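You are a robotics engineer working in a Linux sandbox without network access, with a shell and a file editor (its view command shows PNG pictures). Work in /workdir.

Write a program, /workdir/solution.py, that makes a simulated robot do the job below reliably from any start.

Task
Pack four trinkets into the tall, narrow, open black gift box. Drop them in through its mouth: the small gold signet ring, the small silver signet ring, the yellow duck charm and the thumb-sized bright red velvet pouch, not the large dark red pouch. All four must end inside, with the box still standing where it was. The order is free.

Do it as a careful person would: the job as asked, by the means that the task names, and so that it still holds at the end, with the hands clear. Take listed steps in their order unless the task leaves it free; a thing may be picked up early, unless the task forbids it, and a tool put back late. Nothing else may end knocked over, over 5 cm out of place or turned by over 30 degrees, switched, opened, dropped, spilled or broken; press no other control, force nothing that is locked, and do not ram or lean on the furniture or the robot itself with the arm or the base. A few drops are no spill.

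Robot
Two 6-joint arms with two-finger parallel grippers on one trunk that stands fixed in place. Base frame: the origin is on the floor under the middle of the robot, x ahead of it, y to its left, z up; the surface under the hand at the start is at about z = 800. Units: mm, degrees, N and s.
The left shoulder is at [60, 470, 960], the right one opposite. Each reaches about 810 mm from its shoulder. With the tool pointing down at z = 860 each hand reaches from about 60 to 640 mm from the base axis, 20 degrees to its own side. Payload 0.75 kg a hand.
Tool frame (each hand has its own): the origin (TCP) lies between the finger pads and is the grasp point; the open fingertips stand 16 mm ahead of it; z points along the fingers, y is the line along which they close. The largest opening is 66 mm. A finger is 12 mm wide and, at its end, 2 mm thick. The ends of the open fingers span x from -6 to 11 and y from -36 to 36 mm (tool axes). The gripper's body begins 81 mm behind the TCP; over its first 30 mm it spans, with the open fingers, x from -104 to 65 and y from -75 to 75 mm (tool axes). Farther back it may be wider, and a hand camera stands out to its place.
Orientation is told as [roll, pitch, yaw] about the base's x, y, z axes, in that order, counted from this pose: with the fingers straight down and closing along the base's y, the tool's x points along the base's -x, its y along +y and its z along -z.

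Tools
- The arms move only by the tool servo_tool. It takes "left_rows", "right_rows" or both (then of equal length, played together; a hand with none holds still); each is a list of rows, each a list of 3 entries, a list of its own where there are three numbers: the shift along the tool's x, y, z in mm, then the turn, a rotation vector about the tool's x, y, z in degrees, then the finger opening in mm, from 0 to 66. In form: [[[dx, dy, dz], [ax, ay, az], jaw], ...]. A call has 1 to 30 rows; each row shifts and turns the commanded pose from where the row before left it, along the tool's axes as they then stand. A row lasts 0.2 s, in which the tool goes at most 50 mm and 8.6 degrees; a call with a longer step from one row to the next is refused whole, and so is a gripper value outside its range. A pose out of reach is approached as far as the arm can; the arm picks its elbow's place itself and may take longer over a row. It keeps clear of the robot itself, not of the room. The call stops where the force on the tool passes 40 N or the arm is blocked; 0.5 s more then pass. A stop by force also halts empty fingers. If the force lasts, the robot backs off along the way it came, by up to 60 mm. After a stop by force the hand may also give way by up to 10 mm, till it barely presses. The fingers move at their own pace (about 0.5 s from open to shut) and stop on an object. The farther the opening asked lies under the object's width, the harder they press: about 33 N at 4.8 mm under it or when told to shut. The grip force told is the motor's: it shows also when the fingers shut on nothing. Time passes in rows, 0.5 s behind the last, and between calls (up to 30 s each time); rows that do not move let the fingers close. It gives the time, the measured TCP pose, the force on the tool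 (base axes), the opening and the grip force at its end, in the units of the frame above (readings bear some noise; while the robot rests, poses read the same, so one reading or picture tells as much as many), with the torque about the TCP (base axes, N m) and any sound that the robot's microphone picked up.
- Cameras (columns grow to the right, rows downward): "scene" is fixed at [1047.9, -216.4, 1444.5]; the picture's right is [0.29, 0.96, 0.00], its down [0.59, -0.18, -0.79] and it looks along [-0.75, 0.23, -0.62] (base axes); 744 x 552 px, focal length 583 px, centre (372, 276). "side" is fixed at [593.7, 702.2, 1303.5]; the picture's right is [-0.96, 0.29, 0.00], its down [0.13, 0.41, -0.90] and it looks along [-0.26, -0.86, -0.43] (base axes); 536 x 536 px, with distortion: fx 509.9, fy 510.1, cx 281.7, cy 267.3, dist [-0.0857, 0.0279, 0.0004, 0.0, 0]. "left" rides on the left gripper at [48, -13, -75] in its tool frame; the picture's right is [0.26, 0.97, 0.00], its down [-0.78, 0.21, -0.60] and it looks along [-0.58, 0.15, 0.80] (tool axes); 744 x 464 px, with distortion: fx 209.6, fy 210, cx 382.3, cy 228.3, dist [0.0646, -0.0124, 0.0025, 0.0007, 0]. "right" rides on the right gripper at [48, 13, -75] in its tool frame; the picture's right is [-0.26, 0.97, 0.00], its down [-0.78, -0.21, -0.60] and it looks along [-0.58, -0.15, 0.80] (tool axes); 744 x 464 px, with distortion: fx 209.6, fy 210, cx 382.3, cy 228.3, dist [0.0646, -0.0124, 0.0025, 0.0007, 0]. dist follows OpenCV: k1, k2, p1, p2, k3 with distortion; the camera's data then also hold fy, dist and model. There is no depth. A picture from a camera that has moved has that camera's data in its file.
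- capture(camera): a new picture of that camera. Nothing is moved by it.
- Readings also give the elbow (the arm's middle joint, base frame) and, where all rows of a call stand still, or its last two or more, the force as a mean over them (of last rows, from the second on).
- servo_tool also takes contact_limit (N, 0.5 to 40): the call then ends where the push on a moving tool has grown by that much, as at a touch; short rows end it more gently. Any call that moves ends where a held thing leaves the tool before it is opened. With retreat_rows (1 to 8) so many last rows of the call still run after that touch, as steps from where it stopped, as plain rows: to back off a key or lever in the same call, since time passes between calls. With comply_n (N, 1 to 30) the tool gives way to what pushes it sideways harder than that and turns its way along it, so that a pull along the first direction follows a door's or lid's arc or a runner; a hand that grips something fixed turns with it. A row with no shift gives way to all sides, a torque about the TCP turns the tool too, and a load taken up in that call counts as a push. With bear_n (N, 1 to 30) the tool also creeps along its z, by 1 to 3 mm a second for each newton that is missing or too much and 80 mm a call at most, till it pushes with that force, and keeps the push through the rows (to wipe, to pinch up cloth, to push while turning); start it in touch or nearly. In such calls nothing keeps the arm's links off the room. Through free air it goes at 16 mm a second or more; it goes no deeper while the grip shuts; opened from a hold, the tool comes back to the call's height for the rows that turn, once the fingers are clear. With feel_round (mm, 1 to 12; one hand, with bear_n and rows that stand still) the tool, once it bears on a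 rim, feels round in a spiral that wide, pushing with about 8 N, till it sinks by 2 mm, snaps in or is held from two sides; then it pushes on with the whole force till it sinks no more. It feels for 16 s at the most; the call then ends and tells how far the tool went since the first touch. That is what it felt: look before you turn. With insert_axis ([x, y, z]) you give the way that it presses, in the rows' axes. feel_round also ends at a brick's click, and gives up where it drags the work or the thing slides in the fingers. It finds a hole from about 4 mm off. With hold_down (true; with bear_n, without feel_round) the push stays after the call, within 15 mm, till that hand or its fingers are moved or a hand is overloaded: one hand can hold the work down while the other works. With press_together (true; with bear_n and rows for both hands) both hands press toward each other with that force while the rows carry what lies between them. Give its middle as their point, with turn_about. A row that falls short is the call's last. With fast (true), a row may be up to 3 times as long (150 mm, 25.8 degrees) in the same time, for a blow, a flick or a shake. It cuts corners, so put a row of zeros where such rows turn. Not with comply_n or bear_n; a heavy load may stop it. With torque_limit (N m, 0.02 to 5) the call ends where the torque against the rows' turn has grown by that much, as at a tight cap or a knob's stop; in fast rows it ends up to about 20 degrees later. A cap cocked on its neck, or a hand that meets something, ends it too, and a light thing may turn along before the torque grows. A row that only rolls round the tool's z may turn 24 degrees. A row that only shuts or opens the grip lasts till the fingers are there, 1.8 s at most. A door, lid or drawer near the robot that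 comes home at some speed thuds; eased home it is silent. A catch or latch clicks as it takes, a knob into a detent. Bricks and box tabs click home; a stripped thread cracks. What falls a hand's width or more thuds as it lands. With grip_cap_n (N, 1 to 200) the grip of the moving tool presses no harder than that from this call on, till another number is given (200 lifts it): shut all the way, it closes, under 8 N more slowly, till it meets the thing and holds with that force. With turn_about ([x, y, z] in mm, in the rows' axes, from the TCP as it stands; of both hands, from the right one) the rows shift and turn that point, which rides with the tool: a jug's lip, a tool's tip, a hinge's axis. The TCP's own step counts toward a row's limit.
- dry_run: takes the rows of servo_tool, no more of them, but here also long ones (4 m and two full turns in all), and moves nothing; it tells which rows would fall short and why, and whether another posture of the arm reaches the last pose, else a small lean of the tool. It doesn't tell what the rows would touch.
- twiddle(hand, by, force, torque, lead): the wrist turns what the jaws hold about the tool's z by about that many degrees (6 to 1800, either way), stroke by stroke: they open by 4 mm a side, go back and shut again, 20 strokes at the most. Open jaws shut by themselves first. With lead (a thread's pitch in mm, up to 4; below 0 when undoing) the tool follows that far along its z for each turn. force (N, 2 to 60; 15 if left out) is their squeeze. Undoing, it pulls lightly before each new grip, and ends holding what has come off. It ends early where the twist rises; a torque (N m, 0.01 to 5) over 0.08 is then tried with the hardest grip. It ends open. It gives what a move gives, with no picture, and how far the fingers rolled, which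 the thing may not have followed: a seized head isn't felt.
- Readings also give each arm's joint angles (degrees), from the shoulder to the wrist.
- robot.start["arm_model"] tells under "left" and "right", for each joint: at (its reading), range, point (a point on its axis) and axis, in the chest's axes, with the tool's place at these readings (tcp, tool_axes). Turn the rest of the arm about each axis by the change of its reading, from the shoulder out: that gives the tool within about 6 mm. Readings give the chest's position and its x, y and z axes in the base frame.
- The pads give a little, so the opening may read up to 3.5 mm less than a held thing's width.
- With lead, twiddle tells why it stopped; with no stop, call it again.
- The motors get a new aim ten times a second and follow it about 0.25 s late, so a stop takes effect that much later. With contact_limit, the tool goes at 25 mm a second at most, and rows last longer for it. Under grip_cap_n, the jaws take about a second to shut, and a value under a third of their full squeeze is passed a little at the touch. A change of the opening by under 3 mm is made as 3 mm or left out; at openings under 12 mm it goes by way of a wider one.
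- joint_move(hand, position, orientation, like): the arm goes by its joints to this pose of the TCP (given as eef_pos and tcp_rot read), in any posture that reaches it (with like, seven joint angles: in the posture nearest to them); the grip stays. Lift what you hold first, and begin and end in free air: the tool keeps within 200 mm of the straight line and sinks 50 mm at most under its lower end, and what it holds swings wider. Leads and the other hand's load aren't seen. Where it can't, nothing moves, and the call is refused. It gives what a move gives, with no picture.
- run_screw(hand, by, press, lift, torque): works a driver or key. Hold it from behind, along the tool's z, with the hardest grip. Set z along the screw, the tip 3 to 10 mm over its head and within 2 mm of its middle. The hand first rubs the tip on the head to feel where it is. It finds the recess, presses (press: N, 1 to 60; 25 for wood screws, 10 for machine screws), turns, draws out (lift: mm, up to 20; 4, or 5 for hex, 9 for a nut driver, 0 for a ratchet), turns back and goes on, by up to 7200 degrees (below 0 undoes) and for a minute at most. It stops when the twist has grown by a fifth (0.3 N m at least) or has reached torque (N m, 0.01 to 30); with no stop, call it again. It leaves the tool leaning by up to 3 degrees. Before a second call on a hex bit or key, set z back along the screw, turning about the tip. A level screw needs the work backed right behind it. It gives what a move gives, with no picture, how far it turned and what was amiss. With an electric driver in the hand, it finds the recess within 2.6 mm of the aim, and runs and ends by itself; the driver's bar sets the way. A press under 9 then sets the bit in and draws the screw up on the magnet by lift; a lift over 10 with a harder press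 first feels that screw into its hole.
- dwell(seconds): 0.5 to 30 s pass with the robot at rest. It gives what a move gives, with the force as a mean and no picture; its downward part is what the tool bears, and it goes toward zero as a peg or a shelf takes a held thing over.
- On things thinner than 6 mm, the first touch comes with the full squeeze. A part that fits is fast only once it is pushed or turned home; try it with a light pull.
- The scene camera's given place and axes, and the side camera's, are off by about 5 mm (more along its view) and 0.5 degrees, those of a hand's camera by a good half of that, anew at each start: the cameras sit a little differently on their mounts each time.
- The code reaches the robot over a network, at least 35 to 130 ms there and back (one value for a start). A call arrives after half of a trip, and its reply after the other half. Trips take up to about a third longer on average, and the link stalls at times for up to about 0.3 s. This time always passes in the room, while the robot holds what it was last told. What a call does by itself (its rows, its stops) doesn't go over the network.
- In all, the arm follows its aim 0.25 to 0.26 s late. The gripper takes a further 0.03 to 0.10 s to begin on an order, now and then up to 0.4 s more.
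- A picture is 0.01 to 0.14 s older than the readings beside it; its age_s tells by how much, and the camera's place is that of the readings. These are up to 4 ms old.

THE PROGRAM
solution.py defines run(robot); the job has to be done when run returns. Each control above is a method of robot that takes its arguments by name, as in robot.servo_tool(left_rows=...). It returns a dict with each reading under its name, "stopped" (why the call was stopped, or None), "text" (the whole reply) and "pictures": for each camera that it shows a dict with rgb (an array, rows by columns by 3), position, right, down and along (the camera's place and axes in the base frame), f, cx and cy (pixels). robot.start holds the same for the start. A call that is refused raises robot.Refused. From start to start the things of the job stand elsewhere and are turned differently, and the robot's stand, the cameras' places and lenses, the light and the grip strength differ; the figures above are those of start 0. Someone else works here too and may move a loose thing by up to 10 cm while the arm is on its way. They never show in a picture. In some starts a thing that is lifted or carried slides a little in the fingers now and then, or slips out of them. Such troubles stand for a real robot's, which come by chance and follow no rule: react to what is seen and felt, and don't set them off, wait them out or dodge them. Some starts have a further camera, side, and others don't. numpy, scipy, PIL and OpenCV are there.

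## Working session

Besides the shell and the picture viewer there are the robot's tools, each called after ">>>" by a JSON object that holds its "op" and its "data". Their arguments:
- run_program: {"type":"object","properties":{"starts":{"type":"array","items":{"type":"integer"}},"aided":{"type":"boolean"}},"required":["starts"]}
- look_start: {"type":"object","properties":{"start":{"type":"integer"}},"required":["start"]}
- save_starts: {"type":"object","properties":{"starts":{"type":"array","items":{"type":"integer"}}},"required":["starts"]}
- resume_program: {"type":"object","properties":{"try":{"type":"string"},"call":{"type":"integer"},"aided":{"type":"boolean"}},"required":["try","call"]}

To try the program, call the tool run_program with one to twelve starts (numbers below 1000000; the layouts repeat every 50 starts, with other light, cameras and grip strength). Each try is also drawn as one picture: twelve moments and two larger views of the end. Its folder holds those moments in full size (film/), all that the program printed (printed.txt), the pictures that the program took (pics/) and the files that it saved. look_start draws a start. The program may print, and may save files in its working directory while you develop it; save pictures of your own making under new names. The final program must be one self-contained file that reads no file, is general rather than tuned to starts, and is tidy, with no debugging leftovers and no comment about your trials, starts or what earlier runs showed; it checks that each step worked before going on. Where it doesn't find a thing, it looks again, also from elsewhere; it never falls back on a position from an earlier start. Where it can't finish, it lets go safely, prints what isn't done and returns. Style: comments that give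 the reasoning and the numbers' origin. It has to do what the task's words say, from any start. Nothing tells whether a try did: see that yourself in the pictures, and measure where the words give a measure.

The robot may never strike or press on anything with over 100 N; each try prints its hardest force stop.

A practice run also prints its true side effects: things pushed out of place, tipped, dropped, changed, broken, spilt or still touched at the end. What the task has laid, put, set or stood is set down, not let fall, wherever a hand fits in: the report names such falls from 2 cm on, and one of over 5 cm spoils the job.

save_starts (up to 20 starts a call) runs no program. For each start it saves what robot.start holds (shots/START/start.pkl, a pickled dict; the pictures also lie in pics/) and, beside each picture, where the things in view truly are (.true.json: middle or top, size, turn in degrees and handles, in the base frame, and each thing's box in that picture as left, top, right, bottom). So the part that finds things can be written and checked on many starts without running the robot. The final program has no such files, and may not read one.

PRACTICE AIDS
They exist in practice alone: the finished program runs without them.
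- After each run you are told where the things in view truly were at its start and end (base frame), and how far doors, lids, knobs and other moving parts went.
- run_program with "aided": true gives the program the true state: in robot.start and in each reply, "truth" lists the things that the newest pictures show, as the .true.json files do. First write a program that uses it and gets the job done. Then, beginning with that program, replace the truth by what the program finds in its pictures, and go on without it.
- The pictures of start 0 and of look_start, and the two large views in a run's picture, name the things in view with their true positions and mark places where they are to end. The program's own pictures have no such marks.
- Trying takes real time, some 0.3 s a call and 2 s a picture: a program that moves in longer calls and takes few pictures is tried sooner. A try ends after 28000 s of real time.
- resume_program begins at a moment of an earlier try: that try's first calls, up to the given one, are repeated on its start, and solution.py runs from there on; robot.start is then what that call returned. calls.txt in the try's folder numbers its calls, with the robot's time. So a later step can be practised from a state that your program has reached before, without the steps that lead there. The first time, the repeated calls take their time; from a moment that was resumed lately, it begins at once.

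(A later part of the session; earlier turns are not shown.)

>>> {"op": "run_program", "data": {"starts": [1001,2003,3006,4009,5012,6014,7018,8021,9025,10028,11034,12038], "aided": true}}

```text
start 1001: the program ran to its end; ended at 268 s after 160 calls; force stops 0; side effects: none; picture: runs/015_start1001/film.png
truly, at the start (base frame, mm): signet ring middle [377.0, 19.0, 803.0], turned 150.0 degrees; tall gift box middle [429.0, -60.0, 838.0], turned 166.0 degrees; signet ring middle [352.0, -129.0, 803.0], turned 128.0 degrees; duck charm middle [547.0, 197.0, 817.0], turned -164.0 degrees; velvet bead pouch middle [532.0, -65.0, 818.0], turned -13.0 degrees; red jar lid middle [565.0, 290.0, 867.0], turned -90.0 degrees; red bead jar middle [565.0, 290.0, 835.0], turned -90.0 degrees; blue jar lid middle [565.0, 365.0, 867.0], turned -90.0 degrees; blue bead jar middle [565.0, 365.0, 835.0], turned -90.0 degrees; wide shallow drawer middle [443.0, 11.0, 698.0], slid to 0.0 (shut 0.0, open 360.0); white jar lid middle [565.0, 440.0, 867.0], turned -90.0 degrees; tall gift box lid middle [630.0, 0.0, 808.0], turned -90.0 degrees; white bead jar middle [565.0, 440.0, 835.0], turned -90.0 degrees
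truly, at the end (base frame, mm): tall gift box middle [429.0, -60.0, 838.0], turned 166.0 degrees; velvet bead pouch middle [443.0, -52.0, 830.0], turned 2.0 degrees; blue jar lid middle [565.0, 365.0, 867.0], turned -90.0 degrees; red jar lid middle [565.0, 290.0, 867.0], turned -90.0 degrees; white jar lid middle [565.0, 440.0, 867.0], turned -90.0 degrees; blue bead jar middle [565.0, 365.0, 835.0], turned -90.0 degrees; red bead jar middle [565.0, 290.0, 835.0], turned -90.0 degrees; big satin scrunchie middle [350.0, -550.0, 815.0], turned -90.0 degrees; white bead jar middle [565.0, 440.0, 835.0], turned -90.0 degrees; wing earring card middle [399.0, 604.0, 801.0], turned -90.0 degrees; index card middle [565.0, -470.0, 801.0], turned -90.0 degrees; bangle middle [570.0, 530.0, 803.0], turned -90.0 degrees; spray bottle trigger middle [753.0, 285.0, 1025.0], turned to -0.0 degrees (shut 0.0, open 20.0); resin pendant middle [680.0, 345.0, 803.0], turned 0.0 degrees; resin pendant middle [680.0, 290.0, 803.0], turned 0.0 degrees
truly, parts that move: wide shallow drawer slides from 0 (shut) to 360 (open) mm: 0 at the start, 0 to 0 on the way, 0 at the end; spray bottle trigger turns from 0 (shut) to 20 (open) degrees: -0 at the start, -0 to -0 on the way, -0 at the end; tare key slides from 0 (shut) to 2 (open) mm: -0 at the start, -0 to -0 on the way, -0 at the end
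All four trinkets are in the box.

start 2003: the program ran to its end; ended at 285 s after 167 calls; force stops 0; side effects: none; picture: runs/015_start2003/film.png
truly, at the start (base frame, mm): signet ring middle [386.0, 48.0, 803.0], turned -3.0 degrees; tall gift box middle [345.0, 152.0, 838.0], turned 11.0 degrees; signet ring middle [427.0, -112.0, 803.0], turned -145.0 degrees; duck charm middle [610.0, 142.0, 817.0], turned 79.0 degrees; velvet bead pouch middle [511.0, -67.0, 818.0], turned -9.0 degrees; red jar lid middle [515.0, 340.0, 867.0], turned -90.0 degrees; red bead jar middle [515.0, 340.0, 835.0], turned -90.0 degrees; tall gift box lid middle [580.0, 50.0, 808.0], turned -90.0 degrees; blue jar lid middle [515.0, 415.0, 867.0], turned -90.0 degrees; wide shallow drawer middle [393.0, 61.0, 698.0], slid to 0.0 (shut 0.0, open 360.0); blue bead jar middle [515.0, 415.0, 835.0], turned -90.0 degrees; spray bottle trigger middle [703.0, 335.0, 1025.0], turned to -0.0 degrees (shut 0.0, open 20.0); white jar lid middle [515.0, 490.0, 867.0], turned -90.0 degrees; resin pendant middle [630.0, 340.0, 803.0], turned 0.0 degrees
truly, at the end (base frame, mm): tall gift box middle [345.0, 152.0, 838.0], turned 11.0 degrees; duck charm middle [358.0, 143.0, 811.0], turned 0.0 degrees; velvet bead pouch middle [335.0, 149.0, 824.0], turned 69.0 degrees; red jar lid middle [515.0, 340.0, 867.0], turned -90.0 degrees; blue jar lid middle [515.0, 415.0, 867.0], turned -90.0 degrees; red bead jar middle [515.0, 340.0, 835.0], turned -90.0 degrees; big satin scrunchie middle [300.0, -500.0, 815.0], turned -90.0 degrees; white jar lid middle [515.0, 490.0, 867.0], turned -90.0 degrees; blue bead jar middle [515.0, 415.0, 835.0], turned -90.0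 degrees; index card middle [515.0, -420.0, 801.0], turned -90.0 degrees; white bead jar middle [515.0, 490.0, 835.0], turned -90.0 degrees; spray bottle trigger middle [703.0, 335.0, 1025.0], turned to -0.0 degrees (shut 0.0, open 20.0); index card middle [610.0, -420.0, 801.0], turned -90.0 degrees; resin pendant middle [630.0, 340.0, 803.0], turned 0.0 degrees; resin pendant middle [630.0, 395.0, 803.0], turned 0.0 degrees; rubber stamp middle [580.0, -540.0, 839.0], turned 0.0 degrees
truly, parts that move: wide shallow drawer slides from 0 (shut) to 360 (open) mm: 0 at the start, 0 to 0 on the way, 0 at the end; spray bottle trigger turns from 0 (shut) to 20 (open) degrees: -0 at the start, -0 to -0 on the way, -0 at the end; tare key slides from 0 (shut) to 2 (open) mm: -0 at the start, -0 to -0 on the way, -0 at the end; embosser lever turns from 0 (shut) to 45 (open) degrees: -0 at the start, -0 to -0 on the way, -0 at the end
All four trinkets are in the box.

start 3006: the program ran to its end; ended at 282 s after 174 calls; force stops 0; side effects: none; picture: runs/015_start3006/film.png
truly, at the start (base frame, mm): signet ring middle [449.0, 256.0, 803.0], turned 32.0 degrees; tall gift box middle [493.0, 27.0, 838.0], turned -28.0 degrees; signet ring middle [473.0, -56.0, 803.0], turned -51.0 degrees; duck charm middle [620.0, 200.0, 817.0], turned -78.0 degrees; velvet bead pouch middle [566.0, -109.0, 818.0], turned -103.0 degrees; red jar lid middle [565.0, 290.0, 867.0], turned -90.0 degrees; blue jar lid middle [565.0, 365.0, 867.0], turned -90.0 degrees; red bead jar middle [565.0, 290.0, 835.0], turned -90.0 degrees; blue bead jar middle [565.0, 365.0, 835.0], turned -90.0 degrees; white jar lid middle [565.0, 440.0, 867.0], turned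 -90.0 degrees; white bead jar middle [565.0, 440.0, 835.0], turned -90.0 degrees; spray bottle trigger middle [753.0, 285.0, 1025.0], turned to -0.0 degrees (shut 0.0, open 20.0); wide shallow drawer middle [443.0, 11.0, 698.0], slid to 0.0 (shut 0.0, open 360.0); resin pendant middle [680.0, 290.0, 803.0], turned 0.0 degrees; resin pendant middle [680.0, 345.0, 803.0], turned 0.0 degrees; tall gift box lid middle [630.0, 0.0, 808.0], turned -90.0 degrees
truly, at the end (base frame, mm): tall gift box middle [494.0, 25.0, 838.0], turned -28.0 degrees; blue jar lid middle [565.0, 365.0, 867.0], turned -90.0 degrees; red jar lid middle [565.0, 290.0, 867.0], turned -90.0 degrees; white jar lid middle [565.0, 440.0, 867.0], turned -90.0 degrees; big satin scrunchie middle [350.0, -550.0, 815.0], turned -90.0 degrees; blue bead jar middle [565.0, 365.0, 835.0], turned -90.0 degrees; red bead jar middle [565.0, 290.0, 835.0], turned -90.0 degrees; white bead jar middle [565.0, 440.0, 835.0], turned -90.0 degrees; index card middle [565.0, -470.0, 801.0], turned -90.0 degrees; wing earring card middle [399.0, 604.0, 801.0], turned -90.0 degrees; bangle middle [570.0, 530.0, 803.0], turned -90.0 degrees; spray bottle trigger middle [753.0, 285.0, 1025.0], turned to -0.0 degrees (shut 0.0, open 20.0); resin pendant middle [680.0, 345.0, 803.0], turned 0.0 degrees
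truly, parts that move: spray bottle trigger turns from 0 (shut) to 20 (open) degrees: -0 at the start, -0 to -0 on the way, -0 at the end; wide shallow drawer slides from 0 (shut) to 360 (open) mm: 0 at the start, 0 to 0 on the way, 0 at the end; tare key slides from 0 (shut) to 2 (open) mm: -0 at the start, -0 to -0 on the way, -0 at the end; embosser lever turns from 0 (shut) to 45 (open) degrees: -0 at the start, -0 to -0 on the way, -0 at the end
Setback: the second ring is gone from its place
All four trinkets are in the box.

start 4009: the program ran to its end; ended at 304 s after 176 calls; force stops 0; side effects: none; picture: runs/015_start4009/film.png
truly, at the start (base frame, mm): signet ring middle [427.0, 143.0, 803.0], turned 72.0 degrees; tall gift box middle [482.0, 21.0, 838.0], turned -5.0 degrees; signet ring middle [503.0, -188.0, 803.0], turned -22.0 degrees; duck charm middle [570.0, 104.0, 817.0], turned -115.0 degrees; velvet bead pouch middle [561.0, -149.0, 818.0], turned 42.0 degrees; red jar lid middle [565.0, 240.0, 867.0], turned -90.0 degrees; wide shallow drawer middle [443.0, -39.0, 698.0], slid to 0.0 (shut 0.0, open 360.0); tall gift box lid middle [630.0, -50.0, 808.0], turned -90.0 degrees; red bead jar middle [565.0, 240.0, 835.0], turned -90.0 degrees; blue jar lid middle [565.0, 315.0, 867.0], turned -90.0 degrees; blue bead jar middle [565.0, 315.0, 835.0], turned -90.0 degrees
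truly, at the end (base frame, mm): tall gift box middle [482.0, 21.0, 838.0], turned -5.0 degrees; velvet bead pouch middle [470.0, 26.0, 822.0], turned 148.0 degrees; blue jar lid middle [565.0, 315.0, 867.0], turned -90.0 degrees; white jar lid middle [565.0, 390.0, 867.0], turned -90.0 degrees; red jar lid middle [565.0, 240.0, 867.0], turned -90.0 degrees; blue bead jar middle [565.0, 315.0, 835.0], turned -90.0 degrees; white bead jar middle [565.0, 390.0, 835.0], turned -90.0 degrees; red bead jar middle [565.0, 240.0, 835.0], turned -90.0 degrees; wing earring card middle [399.0, 554.0, 801.0], turned -90.0 degrees; big satin scrunchie middle [350.0, -600.0, 815.0], turned -90.0 degrees; bangle middle [570.0, 480.0, 803.0], turned -90.0 degrees; index card middle [565.0, -520.0, 801.0], turned -90.0 degrees; bangle middle [570.0, 565.0, 803.0], turned -90.0 degrees; spray bottle trigger middle [753.0, 235.0, 1025.0], turned to -0.0 degrees (shut 0.0, open 20.0); resin pendant middle [680.0, 350.0, 803.0], turned 0.0 degrees; resin pendant middle [680.0, 295.0, 803.0], turned 0.0 degrees
truly, parts that move: wide shallow drawer slides from 0 (shut) to 360 (open) mm: 0 at the start, 0 to 0 on the way, 0 at the end; spray bottle trigger turns from 0 (shut) to 20 (open) degrees: -0 at the start, -0 to -0 on the way, -0 at the end; tare key slides from 0 (shut) to 2 (open) mm: -0 at the start, -0 to -0 on the way, -0 at the end; embosser lever turns from 0 (shut) to 45 (open) degrees: -0 at the start, -0 to -0 on the way, -0 at the end
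Setback: the first ring has been moved
All four trinkets are in the box.

start 5012: the program ran to its end; ended at 262 s after 163 calls; force stops 0; side effects: none; picture: runs/015_start5012/film.png
truly, at the start (base frame, mm): signet ring middle [388.0, 151.0, 803.0], turned -132.0 degrees; tall gift box middle [364.0, -24.0, 838.0], turned 90.0 degrees; signet ring middle [331.0, 41.0, 803.0], turned -151.0 degrees; duck charm middle [503.0, 48.0, 817.0], turned -103.0 degrees; velvet bead pouch middle [523.0, -180.0, 818.0], turned -31.0 degrees; wide shallow drawer middle [393.0, 61.0, 698.0], slid to 0.0 (shut 0.0, open 360.0); red jar lid middle [515.0, 340.0, 867.0], turned -90.0 degrees; tall gift box lid middle [580.0, 50.0, 808.0], turned -90.0 degrees; red bead jar middle [515.0, 340.0, 835.0], turned -90.0 degrees
truly, at the end (base frame, mm): tall gift box middle [364.0, -24.0, 838.0], turned 90.0 degrees; velvet bead pouch middle [356.0, -37.0, 827.0], turned -10.0 degrees; red jar lid middle [515.0, 340.0, 867.0], turned -90.0 degrees; blue jar lid middle [515.0, 415.0, 867.0], turned -90.0 degrees; red bead jar middle [515.0, 340.0, 835.0], turned -90.0 degrees; big satin scrunchie middle [300.0, -500.0, 815.0], turned -90.0 degrees; blue bead jar middle [515.0, 415.0, 835.0], turned -90.0 degrees; white jar lid middle [515.0, 490.0, 867.0], turned -90.0 degrees; white bead jar middle [515.0, 490.0, 835.0], turned -90.0 degrees; index card middle [515.0, -420.0, 801.0], turned -90.0 degrees; spray bottle trigger middle [703.0, 335.0, 1025.0], turned to -0.0 degrees (shut 0.0, open 20.0); small satin scrunchie middle [300.0, -630.0, 814.0], turned -90.0 degrees; resin pendant middle [630.0, 340.0, 803.0], turned 0.0 degrees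; index card middle [610.0, -420.0, 801.0], turned -90.0 degrees; rubber stamp middle [580.0, -540.0, 839.0], turned 0.0 degrees; bangle middle [520.0, 580.0, 803.0], turned -90.0 degrees
truly, parts that move: wide shallow drawer slides from 0 (shut) to 360 (open) mm: 0 at the start, 0 to 0 on the way, 0 at the end; spray bottle trigger turns from 0 (shut) to 20 (open) degrees: -0 at the start, -0 to -0 on the way, -0 at the end; tare key slides from 0 (shut) to 2 (open) mm: -0 at the start, -0 to -0 on the way, -0 at the end; embosser lever turns from 0 (shut) to 45 (open) degrees: -0 at the start, -0 to -0 on the way, -0 at the end; counter plus key slides from 0 (shut) to 2 (open) mm: -0 at the start, -0 to -0 on the way, -0 at the end
All four trinkets are in the box.

start 6014: the program ran to its end; ended at 361 s after 216 calls; force stops 0; side effects: none; picture: runs/015_start6014/film.png
truly, at the start (base frame, mm): signet ring middle [425.0, -36.0, 803.0], turned 6.0 degrees; tall gift box middle [494.0, -160.0, 838.0], turned -29.0 degrees; signet ring middle [370.0, -41.0, 803.0], turned -93.0 degrees; duck charm middle [545.0, 77.0, 817.0], turned -27.0 degrees; velvet bead pouch middle [540.0, -284.0, 818.0], turned 99.0 degrees; red jar lid middle [565.0, 240.0, 867.0], turned -90.0 degrees; red bead jar middle [565.0, 240.0, 835.0], turned -90.0 degrees; wide shallow drawer middle [443.0, -39.0, 698.0], slid to 0.0 (shut 0.0, open 360.0); blue jar lid middle [565.0, 315.0, 867.0], turned -90.0 degrees; blue bead jar middle [565.0, 315.0, 835.0], turned -90.0 degrees; tall gift box lid middle [630.0, -50.0, 808.0], turned -90.0 degrees
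truly, at the end (base frame, mm): tall gift box middle [494.0, -160.0, 838.0], turned -29.0 degrees; duck charm middle [476.0, -150.0, 824.0], turned -130.0 degrees; blue jar lid middle [565.0, 315.0, 867.0], turned -90.0 degrees; white jar lid middle [565.0, 390.0, 867.0], turned -90.0 degrees; red jar lid middle [565.0, 240.0, 867.0], turned -90.0 degrees; blue bead jar middle [565.0, 315.0, 835.0], turned -90.0 degrees; white bead jar middle [565.0, 390.0, 835.0], turned -90.0 degrees; red bead jar middle [565.0, 240.0, 835.0], turned -90.0 degrees; wing earring card middle [399.0, 554.0, 801.0], turned -90.0 degrees; big satin scrunchie middle [350.0, -600.0, 815.0], turned -90.0 degrees; bangle middle [570.0, 480.0, 803.0], turned -90.0 degrees; index card middle [565.0, -520.0, 801.0], turned -90.0 degrees; bangle middle [570.0, 565.0, 803.0], turned -90.0 degrees; spray bottle trigger middle [753.0, 235.0, 1025.0], turned to -0.0 degrees (shut 0.0, open 20.0); resin pendant middle [680.0, 350.0, 803.0], turned 0.0 degrees; resin pendant middle [680.0, 295.0, 803.0], turned 0.0 degrees
truly, parts that move: wide shallow drawer slides from 0 (shut) to 360 (open) mm: 0 at the start, 0 to 0 on the way, 0 at the end; spray bottle trigger turns from 0 (shut) to 20 (open) degrees: -0 at the start, -0 to -0 on the way, -0 at the end; embosser lever turns from 0 (shut) to 45 (open) degrees: -0 at the start, -0 to -0 on the way, -0 at the end; tare key slides from 0 (shut) to 2 (open) mm: -0 at the start, -0 to -0 on the way, -0 at the end; counter plus key slides from 0 (shut) to 2 (open) mm: -0 at the start, -0 to -0 on the way, -0 at the end
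Setback: the second ring has been moved
Setback: no room to grip the duck
All four trinkets are in the box.

start 7018: the program ran to its end; ended at 305 s after 181 calls; force stops 0; side effects: none; picture: runs/015_start7018/film.png
truly, at the start (base frame, mm): signet ring middle [324.0, 212.0, 803.0], turned -108.0 degrees; tall gift box middle [423.0, 63.0, 838.0], turned -112.0 degrees; signet ring middle [397.0, -104.0, 803.0], turned 59.0 degrees; duck charm middle [561.0, 270.0, 817.0], turned 130.0 degrees; velvet bead pouch middle [500.0, 27.0, 818.0], turned 81.0 degrees; red jar lid middle [515.0, 340.0, 867.0], turned -90.0 degrees; wide shallow drawer middle [393.0, 61.0, 698.0], slid to 0.0 (shut 0.0, open 360.0); tall gift box lid middle [580.0, 50.0, 808.0], turned -90.0 degrees; red bead jar middle [515.0, 340.0, 835.0], turned -90.0 degrees; blue jar lid middle [515.0, 415.0, 867.0], turned -90.0 degrees; blue bead jar middle [515.0, 415.0, 835.0], turned -90.0 degrees; pliers middle [658.0, -122.0, 808.0], turned -82.0 degrees; spray bottle trigger middle [703.0, 335.0, 1025.0], turned to -0.0 degrees (shut 0.0, open 20.0)
truly, at the end (base frame, mm): tall gift box middle [423.0, 63.0, 838.0], turned -112.0 degrees; red jar lid middle [515.0, 340.0, 867.0], turned -90.0 degrees; blue jar lid middle [515.0, 415.0, 867.0], turned -90.0 degrees; red bead jar middle [515.0, 340.0, 835.0], turned -90.0 degrees; big satin scrunchie middle [300.0, -500.0, 815.0], turned -90.0 degrees; blue bead jar middle [515.0, 415.0, 835.0], turned -90.0 degrees; white jar lid middle [515.0, 490.0, 867.0], turned -90.0 degrees; index card middle [515.0, -420.0, 801.0], turned -90.0 degrees; white bead jar middle [515.0, 490.0, 835.0], turned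 -90.0 degrees; spray bottle trigger middle [703.0, 335.0, 1025.0], turned to -0.0 degrees (shut 0.0, open 20.0); small satin scrunchie middle [300.0, -630.0, 814.0], turned -90.0 degrees; index card middle [610.0, -420.0, 801.0], turned -90.0 degrees; rubber stamp middle [580.0, -540.0, 839.0], turned 0.0 degrees; resin pendant middle [630.0, 340.0, 803.0], turned 0.0 degrees; resin pendant middle [630.0, 395.0, 803.0], turned 0.0 degrees; bangle middle [520.0, 580.0, 803.0], turned -90.0 degrees
truly, parts that move: wide shallow drawer slides from 0 (shut) to 360 (open) mm: 0 at the start, 0 to 0 on the way, 0 at the end; spray bottle trigger turns from 0 (shut) to 20 (open) degrees: -0 at the start, -0 to -0 on the way, -0 at the end; tare key slides from 0 (shut) to 2 (open) mm: -0 at the start, -0 to -0 on the way, -0 at the end; embosser lever turns from 0 (shut) to 45 (open) degrees: -0 at the start, -0 to -0 on the way, -0 at the end
Setback: the first ring is gone from its place
All four trinkets are in the box.

start 8021: the program ran to its end; ended at 275 s after 163 calls; force stops 0; side effects: none; picture: runs/015_start8021/film.png
truly, at the start (base frame, mm): signet ring middle [429.0, 47.0, 803.0], turned -91.0 degrees; tall gift box middle [443.0, -48.0, 838.0], turned -7.0 degrees; signet ring middle [295.0, -115.0, 803.0], turned -139.0 degrees; duck charm middle [560.0, 126.0, 817.0], turned -171.0 degrees; velvet bead pouch middle [616.0, -152.0, 818.0], turned -20.0 degrees; red jar lid middle [565.0, 290.0, 867.0], turned -90.0 degrees; wide shallow drawer middle [443.0, 11.0, 698.0], slid to 0.0 (shut 0.0, open 360.0); red bead jar middle [565.0, 290.0, 835.0], turned -90.0 degrees; blue jar lid middle [565.0, 365.0,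 867.0], turned -90.0 degrees
truly, at the end (base frame, mm): tall gift box middle [442.0, -49.0, 838.0], turned -7.0 degrees; blue jar lid middle [565.0, 365.0, 867.0], turned -90.0 degrees; red jar lid middle [565.0, 290.0, 867.0], turned -90.0 degrees; white jar lid middle [565.0, 440.0, 867.0], turned -90.0 degrees; big satin scrunchie middle [350.0, -550.0, 815.0], turned -90.0 degrees; blue bead jar middle [565.0, 365.0, 835.0], turned -90.0 degrees; red bead jar middle [565.0, 290.0, 835.0], turned -90.0 degrees; white bead jar middle [565.0, 440.0, 835.0], turned -90.0 degrees; index card middle [565.0, -470.0, 801.0], turned -90.0 degrees; wing earring card middle [399.0, 604.0, 801.0], turned -90.0 degrees; bangle middle [570.0, 530.0, 803.0], turned -90.0 degrees; spray bottle trigger middle [753.0, 285.0, 1025.0], turned to -0.0 degrees (shut 0.0, open 20.0); small satin scrunchie middle [350.0, -680.0, 814.0], turned -90.0 degrees; resin pendant middle [680.0, 345.0, 803.0], turned 0.0 degrees; resin pendant middle [680.0, 290.0, 803.0], turned 0.0 degrees
truly, parts that move: wide shallow drawer slides from 0 (shut) to 360 (open) mm: 0 at the start, 0 to 0 on the way, 0 at the end; spray bottle trigger turns from 0 (shut) to 20 (open) degrees: -0 at the start, -0 to -0 on the way, -0 at the end; tare key slides from 0 (shut) to 2 (open) mm: -0 at the start, -0 to -0 on the way, -0 at the end; embosser lever turns from 0 (shut) to 45 (open) degrees: -0 at the start, -0 to -0 on the way, -0 at the end
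All four trinkets are in the box.

start 9025: the program ran to its end; ended at 302 s after 174 calls; force stops 0; side effects: none; picture: runs/015_start9025/film.png
truly, at the start (base frame, mm): signet ring middle [441.0, 41.0, 803.0], turned -167.0 degrees; tall gift box middle [412.0, -33.0, 838.0], turned -88.0 degrees; signet ring middle [342.0, -106.0, 803.0], turned -109.0 degrees; duck charm middle [624.0, 127.0, 817.0], turned 110.0 degrees; velvet bead pouch middle [626.0, -130.0, 818.0], turned 11.0 degrees; red jar lid middle [565.0, 290.0, 867.0], turned -90.0 degrees; red bead jar middle [565.0, 290.0, 835.0], turned -90.0 degrees; blue jar lid middle [565.0, 365.0, 867.0], turned -90.0 degrees; blue bead jar middle [565.0, 365.0, 835.0], turned -90.0 degrees; wide shallow drawer middle [443.0, 11.0, 698.0], slid to 0.0 (shut 0.0, open 360.0); tall gift box lid middle [630.0, 0.0, 808.0], turned -90.0 degrees; white jar lid middle [565.0, 440.0, 867.0], turned -90.0 degrees; white bead jar middle [565.0, 440.0, 835.0], turned -90.0 degrees
truly, at the end (base frame, mm): tall gift box middle [412.0, -33.0, 838.0], turned -88.0 degrees; duck charm middle [393.0, -23.0, 813.0], turned 37.0 degrees; blue jar lid middle [565.0, 365.0, 867.0], turned -90.0 degrees; red jar lid middle [565.0, 290.0, 867.0], turned -90.0 degrees; white jar lid middle [565.0, 440.0, 867.0], turned -90.0 degrees; big satin scrunchie middle [350.0, -550.0, 815.0], turned -90.0 degrees; blue bead jar middle [565.0, 365.0, 835.0], turned -90.0 degrees; red bead jar middle [565.0, 290.0, 835.0], turned -90.0 degrees; white bead jar middle [565.0, 440.0, 835.0], turned -90.0 degrees; index card middle [565.0, -470.0, 801.0], turned -90.0 degrees; wing earring card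 middle [399.0, 604.0, 801.0], turned -90.0 degrees; bangle middle [570.0, 530.0, 803.0], turned -90.0 degrees; spray bottle trigger middle [753.0, 285.0, 1025.0], turned to -0.0 degrees (shut 0.0, open 20.0); small satin scrunchie middle [350.0, -680.0, 814.0], turned -90.0 degrees; resin pendant middle [680.0, 345.0, 803.0], turned 0.0 degrees; resin pendant middle [680.0, 290.0, 803.0], turned 0.0 degrees
truly, parts that move: wide shallow drawer slides from 0 (shut) to 360 (open) mm: 0 at the start, 0 to 0 on the way, 0 at the end; spray bottle trigger turns from 0 (shut) to 20 (open) degrees: -0 at the start, -0 to -0 on the way, -0 at the end; embosser lever turns from 0 (shut) to 45 (open) degrees: -0 at the start, -0 to -0 on the way, -0 at the end; tare key slides from 0 (shut) to 2 (open) mm: -0 at the start, -0 to -0 on the way, -0 at the end
Setback: the second ring is gone from its place
All four trinkets are in the box.

start 10028: the program ran to its end; ended at 344 s after 202 calls; force stops 0; side effects: none; picture: runs/015_start10028/film.png
truly, at the start (base frame, mm): signet ring middle [380.0, 38.0, 803.0], turned 147.0 degrees; tall gift box middle [469.0, 33.0, 838.0], turned -142.0 degrees; signet ring middle [284.0, -136.0, 803.0], turned 172.0 degrees; duck charm middle [601.0, 217.0, 817.0], turned -173.0 degrees; velvet bead pouch middle [640.0, -119.0, 818.0], turned 38.0 degrees; red jar lid middle [565.0, 290.0, 867.0], turned -90.0 degrees; red bead jar middle [565.0, 290.0, 835.0], turned -90.0 degrees; blue jar lid middle [565.0, 365.0, 867.0], turned -90.0 degrees; blue bead jar middle [565.0, 365.0, 835.0], turned -90.0 degrees; wide shallow drawer middle [443.0, 11.0, 698.0], slid to 0.0 (shut 0.0, open 360.0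); tall gift box lid middle [630.0, 0.0, 808.0], turned -90.0 degrees; white jar lid middle [565.0, 440.0, 867.0], turned -90.0 degrees; white bead jar middle [565.0, 440.0, 835.0], turned -90.0 degrees
truly, at the end (base frame, mm): tall gift box middle [470.0, 31.0, 838.0], turned -142.0 degrees; velvet bead pouch middle [460.0, 36.0, 834.0], turned 56.0 degrees; blue jar lid middle [565.0, 365.0, 867.0], turned -90.0 degrees; red jar lid middle [565.0, 290.0, 867.0], turned -90.0 degrees; white jar lid middle [565.0, 440.0, 867.0], turned -90.0 degrees; big satin scrunchie middle [350.0, -550.0, 815.0], turned -90.0 degrees; blue bead jar middle [565.0, 365.0, 835.0], turned -90.0 degrees; red bead jar middle [565.0, 290.0, 835.0], turned -90.0 degrees; white bead jar middle [565.0, 440.0, 835.0], turned -90.0 degrees; index card middle [565.0, -470.0, 801.0], turned -90.0 degrees; wing earring card middle [399.0, 604.0, 801.0], turned -90.0 degrees; bangle middle [570.0, 530.0, 803.0], turned -90.0 degrees; spray bottle trigger middle [753.0, 285.0, 1025.0], turned to -0.0 degrees (shut 0.0, open 20.0); small satin scrunchie middle [350.0, -680.0, 814.0], turned -90.0 degrees; resin pendant middle [680.0, 345.0, 803.0], turned 0.0 degrees; resin pendant middle [680.0, 290.0, 803.0], turned 0.0 degrees
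truly, parts that move: wide shallow drawer slides from 0 (shut) to 360 (open) mm: 0 at the start, 0 to 0 on the way, 0 at the end; spray bottle trigger turns from 0 (shut) to 20 (open) degrees: -0 at the start, -0 to -0 on the way, -0 at the end; embosser lever turns from 0 (shut) to 45 (open) degrees: -0 at the start, -0 to -0 on the way, -0 at the end; tare key slides from 0 (shut) to 2 (open) mm: -0 at the start, -0 to -0 on the way, -0 at the end
   !! 69 servo_tool stopped in row 15 (right hand): the held thing left the tool; the commanded pose is now the measured one ['heard: thud', 'stopped in row 15 (right hand): the held thing left the tool; the commanded pose is now the measured one']
Setback: the right arm stopped short: stopped in row 15 (right hand): the held thing left the tool; the commanded pose is now the measured one
Setback: the second ring slipped out of the fingers
All four trinkets are in the box.

start 11034: the program ran to its end; ended at 271 s after 165 calls; force stops 0; side effects: none; picture: runs/015_start11034/film.png
truly, at the start (base frame, mm): signet ring middle [225.0, 89.0, 803.0], turned 9.0 degrees; tall gift box middle [376.0, -42.0, 838.0], turned -122.0 degrees; signet ring middle [297.0, -172.0, 803.0], turned 158.0 degrees; duck charm middle [613.0, 138.0, 817.0], turned 130.0 degrees; velvet bead pouch middle [519.0, -17.0, 818.0], turned -75.0 degrees; red jar lid middle [515.0, 290.0, 867.0], turned -90.0 degrees; red bead jar middle [515.0, 290.0, 835.0], turned -90.0 degrees; blue jar lid middle [515.0, 365.0, 867.0], turned -90.0 degrees; blue bead jar middle [515.0, 365.0, 835.0], turned -90.0 degrees; tall gift box lid middle [580.0, 0.0, 808.0], turned -90.0 degrees; white jar lid middle [515.0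, 440.0, 867.0], turned -90.0 degrees; spray bottle trigger middle [703.0, 285.0, 1025.0], turned to -0.0 degrees (shut 0.0, open 20.0); pliers middle [658.0, -172.0, 808.0], turned -82.0 degrees; white bead jar middle [515.0, 440.0, 835.0], turned -90.0 degrees; resin pendant middle [630.0, 290.0, 803.0], turned 0.0 degrees; resin pendant middle [630.0, 345.0, 803.0], turned 0.0 degrees
truly, at the end (base frame, mm): tall gift box middle [376.0, -42.0, 838.0], turned -122.0 degrees; duck charm middle [366.0, -50.0, 823.0], turned 106.0 degrees; velvet bead pouch middle [381.0, -34.0, 838.0], turned -49.0 degrees; blue jar lid middle [515.0, 365.0, 867.0], turned -90.0 degrees; red jar lid middle [515.0, 290.0, 867.0], turned -90.0 degrees; white jar lid middle [515.0, 440.0, 867.0], turned -90.0 degrees; blue bead jar middle [515.0, 365.0, 835.0], turned -90.0 degrees; red bead jar middle [515.0, 290.0, 835.0], turned -90.0 degrees; white bead jar middle [515.0, 440.0, 835.0], turned -90.0 degrees; index card middle [515.0, -470.0, 801.0], turned -90.0 degrees; spray bottle trigger middle [703.0, 285.0, 1025.0], turned to -0.0 degrees (shut 0.0, open 20.0); bangle middle [520.0, 530.0, 803.0], turned -90.0 degrees; wing earring card middle [349.0, 604.0, 801.0], turned -90.0 degrees; resin pendant middle [630.0, 345.0, 803.0], turned 0.0 degrees; resin pendant middle [630.0, 290.0, 803.0], turned 0.0 degrees; resin pendant middle [630.0, 400.0, 803.0], turned 0.0 degrees
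truly, parts that move: spray bottle trigger turns from 0 (shut) to 20 (open) degrees: -0 at the start, -0 to -0 on the way, -0 at the end; wide shallow drawer slides from 0 (shut) to 360 (open) mm: 0 at the start, 0 to 0 on the way, 0 at the end; embosser lever turns from 0 (shut) to 45 (open) degrees: -0 at the start, -0 to -0 on the way, -0 at the end; tare key slides from 0 (shut) to 2 (open) mm: -0 at the start, -0 to -0 on the way, -0 at the end
All four trinkets are in the box.

start 12038: the program ran to its end; ended at 257 s after 160 calls; force stops 0; side effects: none; picture: runs/015_start12038/film.png
truly, at the start (base frame, mm): signet ring middle [285.0, 157.0, 803.0], turned -19.0 degrees; tall gift box middle [438.0, -73.0, 838.0], turned 55.0 degrees; signet ring middle [370.0, -194.0, 803.0], turned -94.0 degrees; duck charm middle [636.0, 168.0, 817.0], turned 65.0 degrees; velvet bead pouch middle [525.0, 16.0, 818.0], turned -49.0 degrees; red jar lid middle [565.0, 340.0, 867.0], turned -90.0 degrees; red bead jar middle [565.0, 340.0, 835.0], turned -90.0 degrees; wide shallow drawer middle [443.0, 61.0, 698.0], slid to 0.0 (shut 0.0, open 360.0); blue jar lid middle [565.0, 415.0, 867.0], turned -90.0 degrees; tall gift box lid middle [630.0, 50.0, 808.0], turned -90.0 degrees; big satin scrunchie middle [350.0, -500.0, 815.0], turned -90.0 degrees; blue bead jar middle [565.0, 415.0, 835.0], turned -90.0 degrees; index card middle [565.0, -420.0, 801.0], turned -90.0 degrees
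truly, at the end (base frame, mm): tall gift box middle [438.0, -73.0, 838.0], turned 55.0 degrees; velvet bead pouch middle [427.0, -75.0, 828.0], turned -68.0 degrees; big satin scrunchie middle [350.0, -500.0, 815.0], turned -90.0 degrees; red jar lid middle [565.0, 340.0, 867.0], turned -90.0 degrees; blue jar lid middle [565.0, 415.0, 867.0], turned -90.0 degrees; red bead jar middle [565.0, 340.0, 835.0], turned -90.0 degrees; white jar lid middle [565.0, 490.0, 867.0], turned -90.0 degrees; blue bead jar middle [565.0, 415.0, 835.0], turned -90.0 degrees; index card middle [565.0, -420.0, 801.0], turned -90.0 degrees; white bead jar middle [565.0, 490.0, 835.0], turned -90.0 degrees; small satin scrunchie middle [350.0, -630.0, 814.0], turned -90.0 degrees; spray bottle trigger middle [753.0, 335.0, 1025.0], turned to -0.0 degrees (shut 0.0, open 20.0); index card middle [660.0, -420.0, 801.0], turned -90.0 degrees; rubber stamp middle [630.0, -540.0, 839.0], turned 0.0 degrees; bangle middle [570.0, 580.0, 803.0], turned -90.0 degrees; resin pendant middle [680.0, 340.0, 803.0], turned 0.0 degrees
truly, parts that move: wide shallow drawer slides from 0 (shut) to 360 (open) mm: 0 at the start, 0 to 0 on the way, 0 at the end; spray bottle trigger turns from 0 (shut) to 20 (open) degrees: -0 at the start, -0 to -0 on the way, -0 at the end; tare key slides from 0 (shut) to 2 (open) mm: -0 at the start, -0 to -0 on the way, -0 at the end; embosser lever turns from 0 (shut) to 45 (open) degrees: -0 at the start, -0 to -0 on the way, -0 at the end
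All four trinkets are in the box.
```

```bash
cd /workdir; python3 tools/t_end.py 015 2>&1 | tail -40; grep -n "large dark pouch" -B6 -A6 parts/p2*.py
```

```text
015_start1001 cams 4 seen inside [2, 1, 1] open 22.7 20.0 14.9 20.9 Fmax 35 [] []
015_start10028 cams 4 seen inside [1, 1, 1] open 20.7 22.2 15.4 17.6 21.3 Fmax 27 ['signet@69[311, -115, 802]'] ['the right arm stopped short: stopped in row 15 (right hand): the held thing left the tool; the commanded pose is now the measured one', 'the second ring slipped out of the fingers']
015_start11034 cams 4 seen inside [2, 1, 1] open 22.3 22.0 14.5 20.9 Fmax 35 [] []
015_start12038 cams 4 seen inside [2, 1, 1] open 21.5 20.9 17.4 17.1 Fmax 36 [] []
015_start2003 cams 4 seen inside [2, 1, 1] open 21.3 20.5 16.7 20.1 Fmax 33 [] []
015_start3006 cams 4 seen inside [2, 1, 1] open 22.2 17.2 21.2 22.2 Fmax 34 ['signet@55[482, 209, 803]'] ['the second ring is gone from its place']
015_start4009 cams 4 seen inside [2, 1, 1] open 21.4 16.9 17.6 22.2 Fmax 33 ['signet@17[365, 138, 803]'] ['the first ring has been moved']
015_start5012 cams 4 seen inside [2, 1, 1] open 23.0 23.0 15.4 21.5 Fmax 35 [] []
015_start6014 cams 4 seen inside [2, 1, 1] open 20.2 21.1 21.4 14.4 15.0 Fmax 31 ['signet@54[395, -93, 803]', 'duck c@169[419, 0, 818]'] ['the second ring has been moved', 'no room to grip the duck']
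015_start7018 cams 4 seen inside [2, 1, 1] open 22.2 15.0 18.1 21.3 Fmax 33 ['signet@20[300, -122, 803]'] ['the first ring is gone from its place']
015_start8021 cams 4 seen inside [2, 1, 1] open 20.5 20.0 14.6 21.3 Fmax 34 [] []
015_start9025 cams 4 seen inside [2, 1, 1] open 22.6 15.1 18.2 20.2 Fmax 35 ['signet@56[293, -182, 803]'] ['the second ring is gone from its place']
208-            return None
209-        distance = np.linalg.norm(spot - self.place)
210-        area = solid[patch].sum() * distance ** 2
211-        spread, lines = np.linalg.eigh(np.cov(rays[patch].T * distance, aweights=solid[patch]))
212-        breadth, length = 4 * np.sqrt(np.maximum(spread[1:], 1e-6))
213-        fullness = area / (np.pi / 4 * breadth * length)
214:        # Area from end on to side on, and length, with room to spare; the large dark pouch exceeds them.
215-        least, most, longest = {"duck": (80, 480, 48), "pouch": (330, 1500, 58)}[kind]
216-        if not (least < area < most and length < min(longest, 3 * breadth) and fullness > 0.45):
217-            return None
218-        # Around it there is the bench, or in part a finger or the box; what is packed has only the box.
219-        fringe = cv2.dilate(np.uint8(patch), disc(6)) > cv2.dilate(np.uint8(patch), disc(3))
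220-        free = fringe & ~self.hidden[crop] & (self.bench[crop] | ~self.dark[crop])
```

```bash
cd /workdir; ls; ls runs; cat tools/asm.py; wc -l parts/*
```

```text
dev
parts
parts_bak1
pics
runs
shots
solution.py
start0
tools
view
003_start0
004_start35
005_start0
005_start26
005_start9
006_start1
007_start0
008_start1
008_start10
008_start14
008_start18
008_start2
008_start34
009_start50
009_start52
009_start53
009_start54
009_start55
009_start56
009_start57
009_start58
009_start59
009_start60
009_start61
009_start62
010_start61
010_start63
010_start64
010_start65
010_start66
010_start67
010_start68
010_start69
010_start70
010_start71
010_start72
010_start73
011_start72
011_start74
011_start75
011_start76
011_start77
011_start78
011_start79
011_start80
011_start81
012_start78
012_start81
012_start82
012_start83
012_start84
012_start85
012_start86
012_start87
012_start88
012_start89
013_start100
013_start114
013_start129
013_start88
014_start102
014_start105
014_start111
014_start120
014_start127
014_start133
015_start1001
015_start10028
015_start11034
015_start12038
015_start2003
015_start3006
015_start4009
015_start5012
015_start6014
015_start7018
015_start8021
015_start9025
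import glob,types,sys
def source(dev=False): return ''.join(open(f).read() for f in sorted(glob.glob('/workdir/parts/p*.py')))+(f'\n_FAULTS={sys.argv[2:]!r}\n'+open('/workdir/dev/hooks.py').read() if dev else '')
def module(dev=False):
    open('/tmp/sol_asm.py','w').write(source(dev))
    m=types.ModuleType('sol'); m.__file__='/tmp/sol_asm.py'; exec(compile(source(dev),'/tmp/sol_asm.py','exec'),m.__dict__); return m
if __name__=='__main__': open('/workdir/solution.py','w').write(source('dev' in sys.argv))
  142 parts/p1_geo.py
  286 parts/p2_view.py
   39 parts/p3_kin.py
   54 parts/p4_belief.py
  114 parts/p5_arm.py
  243 parts/p6_world.py
  128 parts/p7_plan.py
  313 parts/p8_job.py
 1319 total
```

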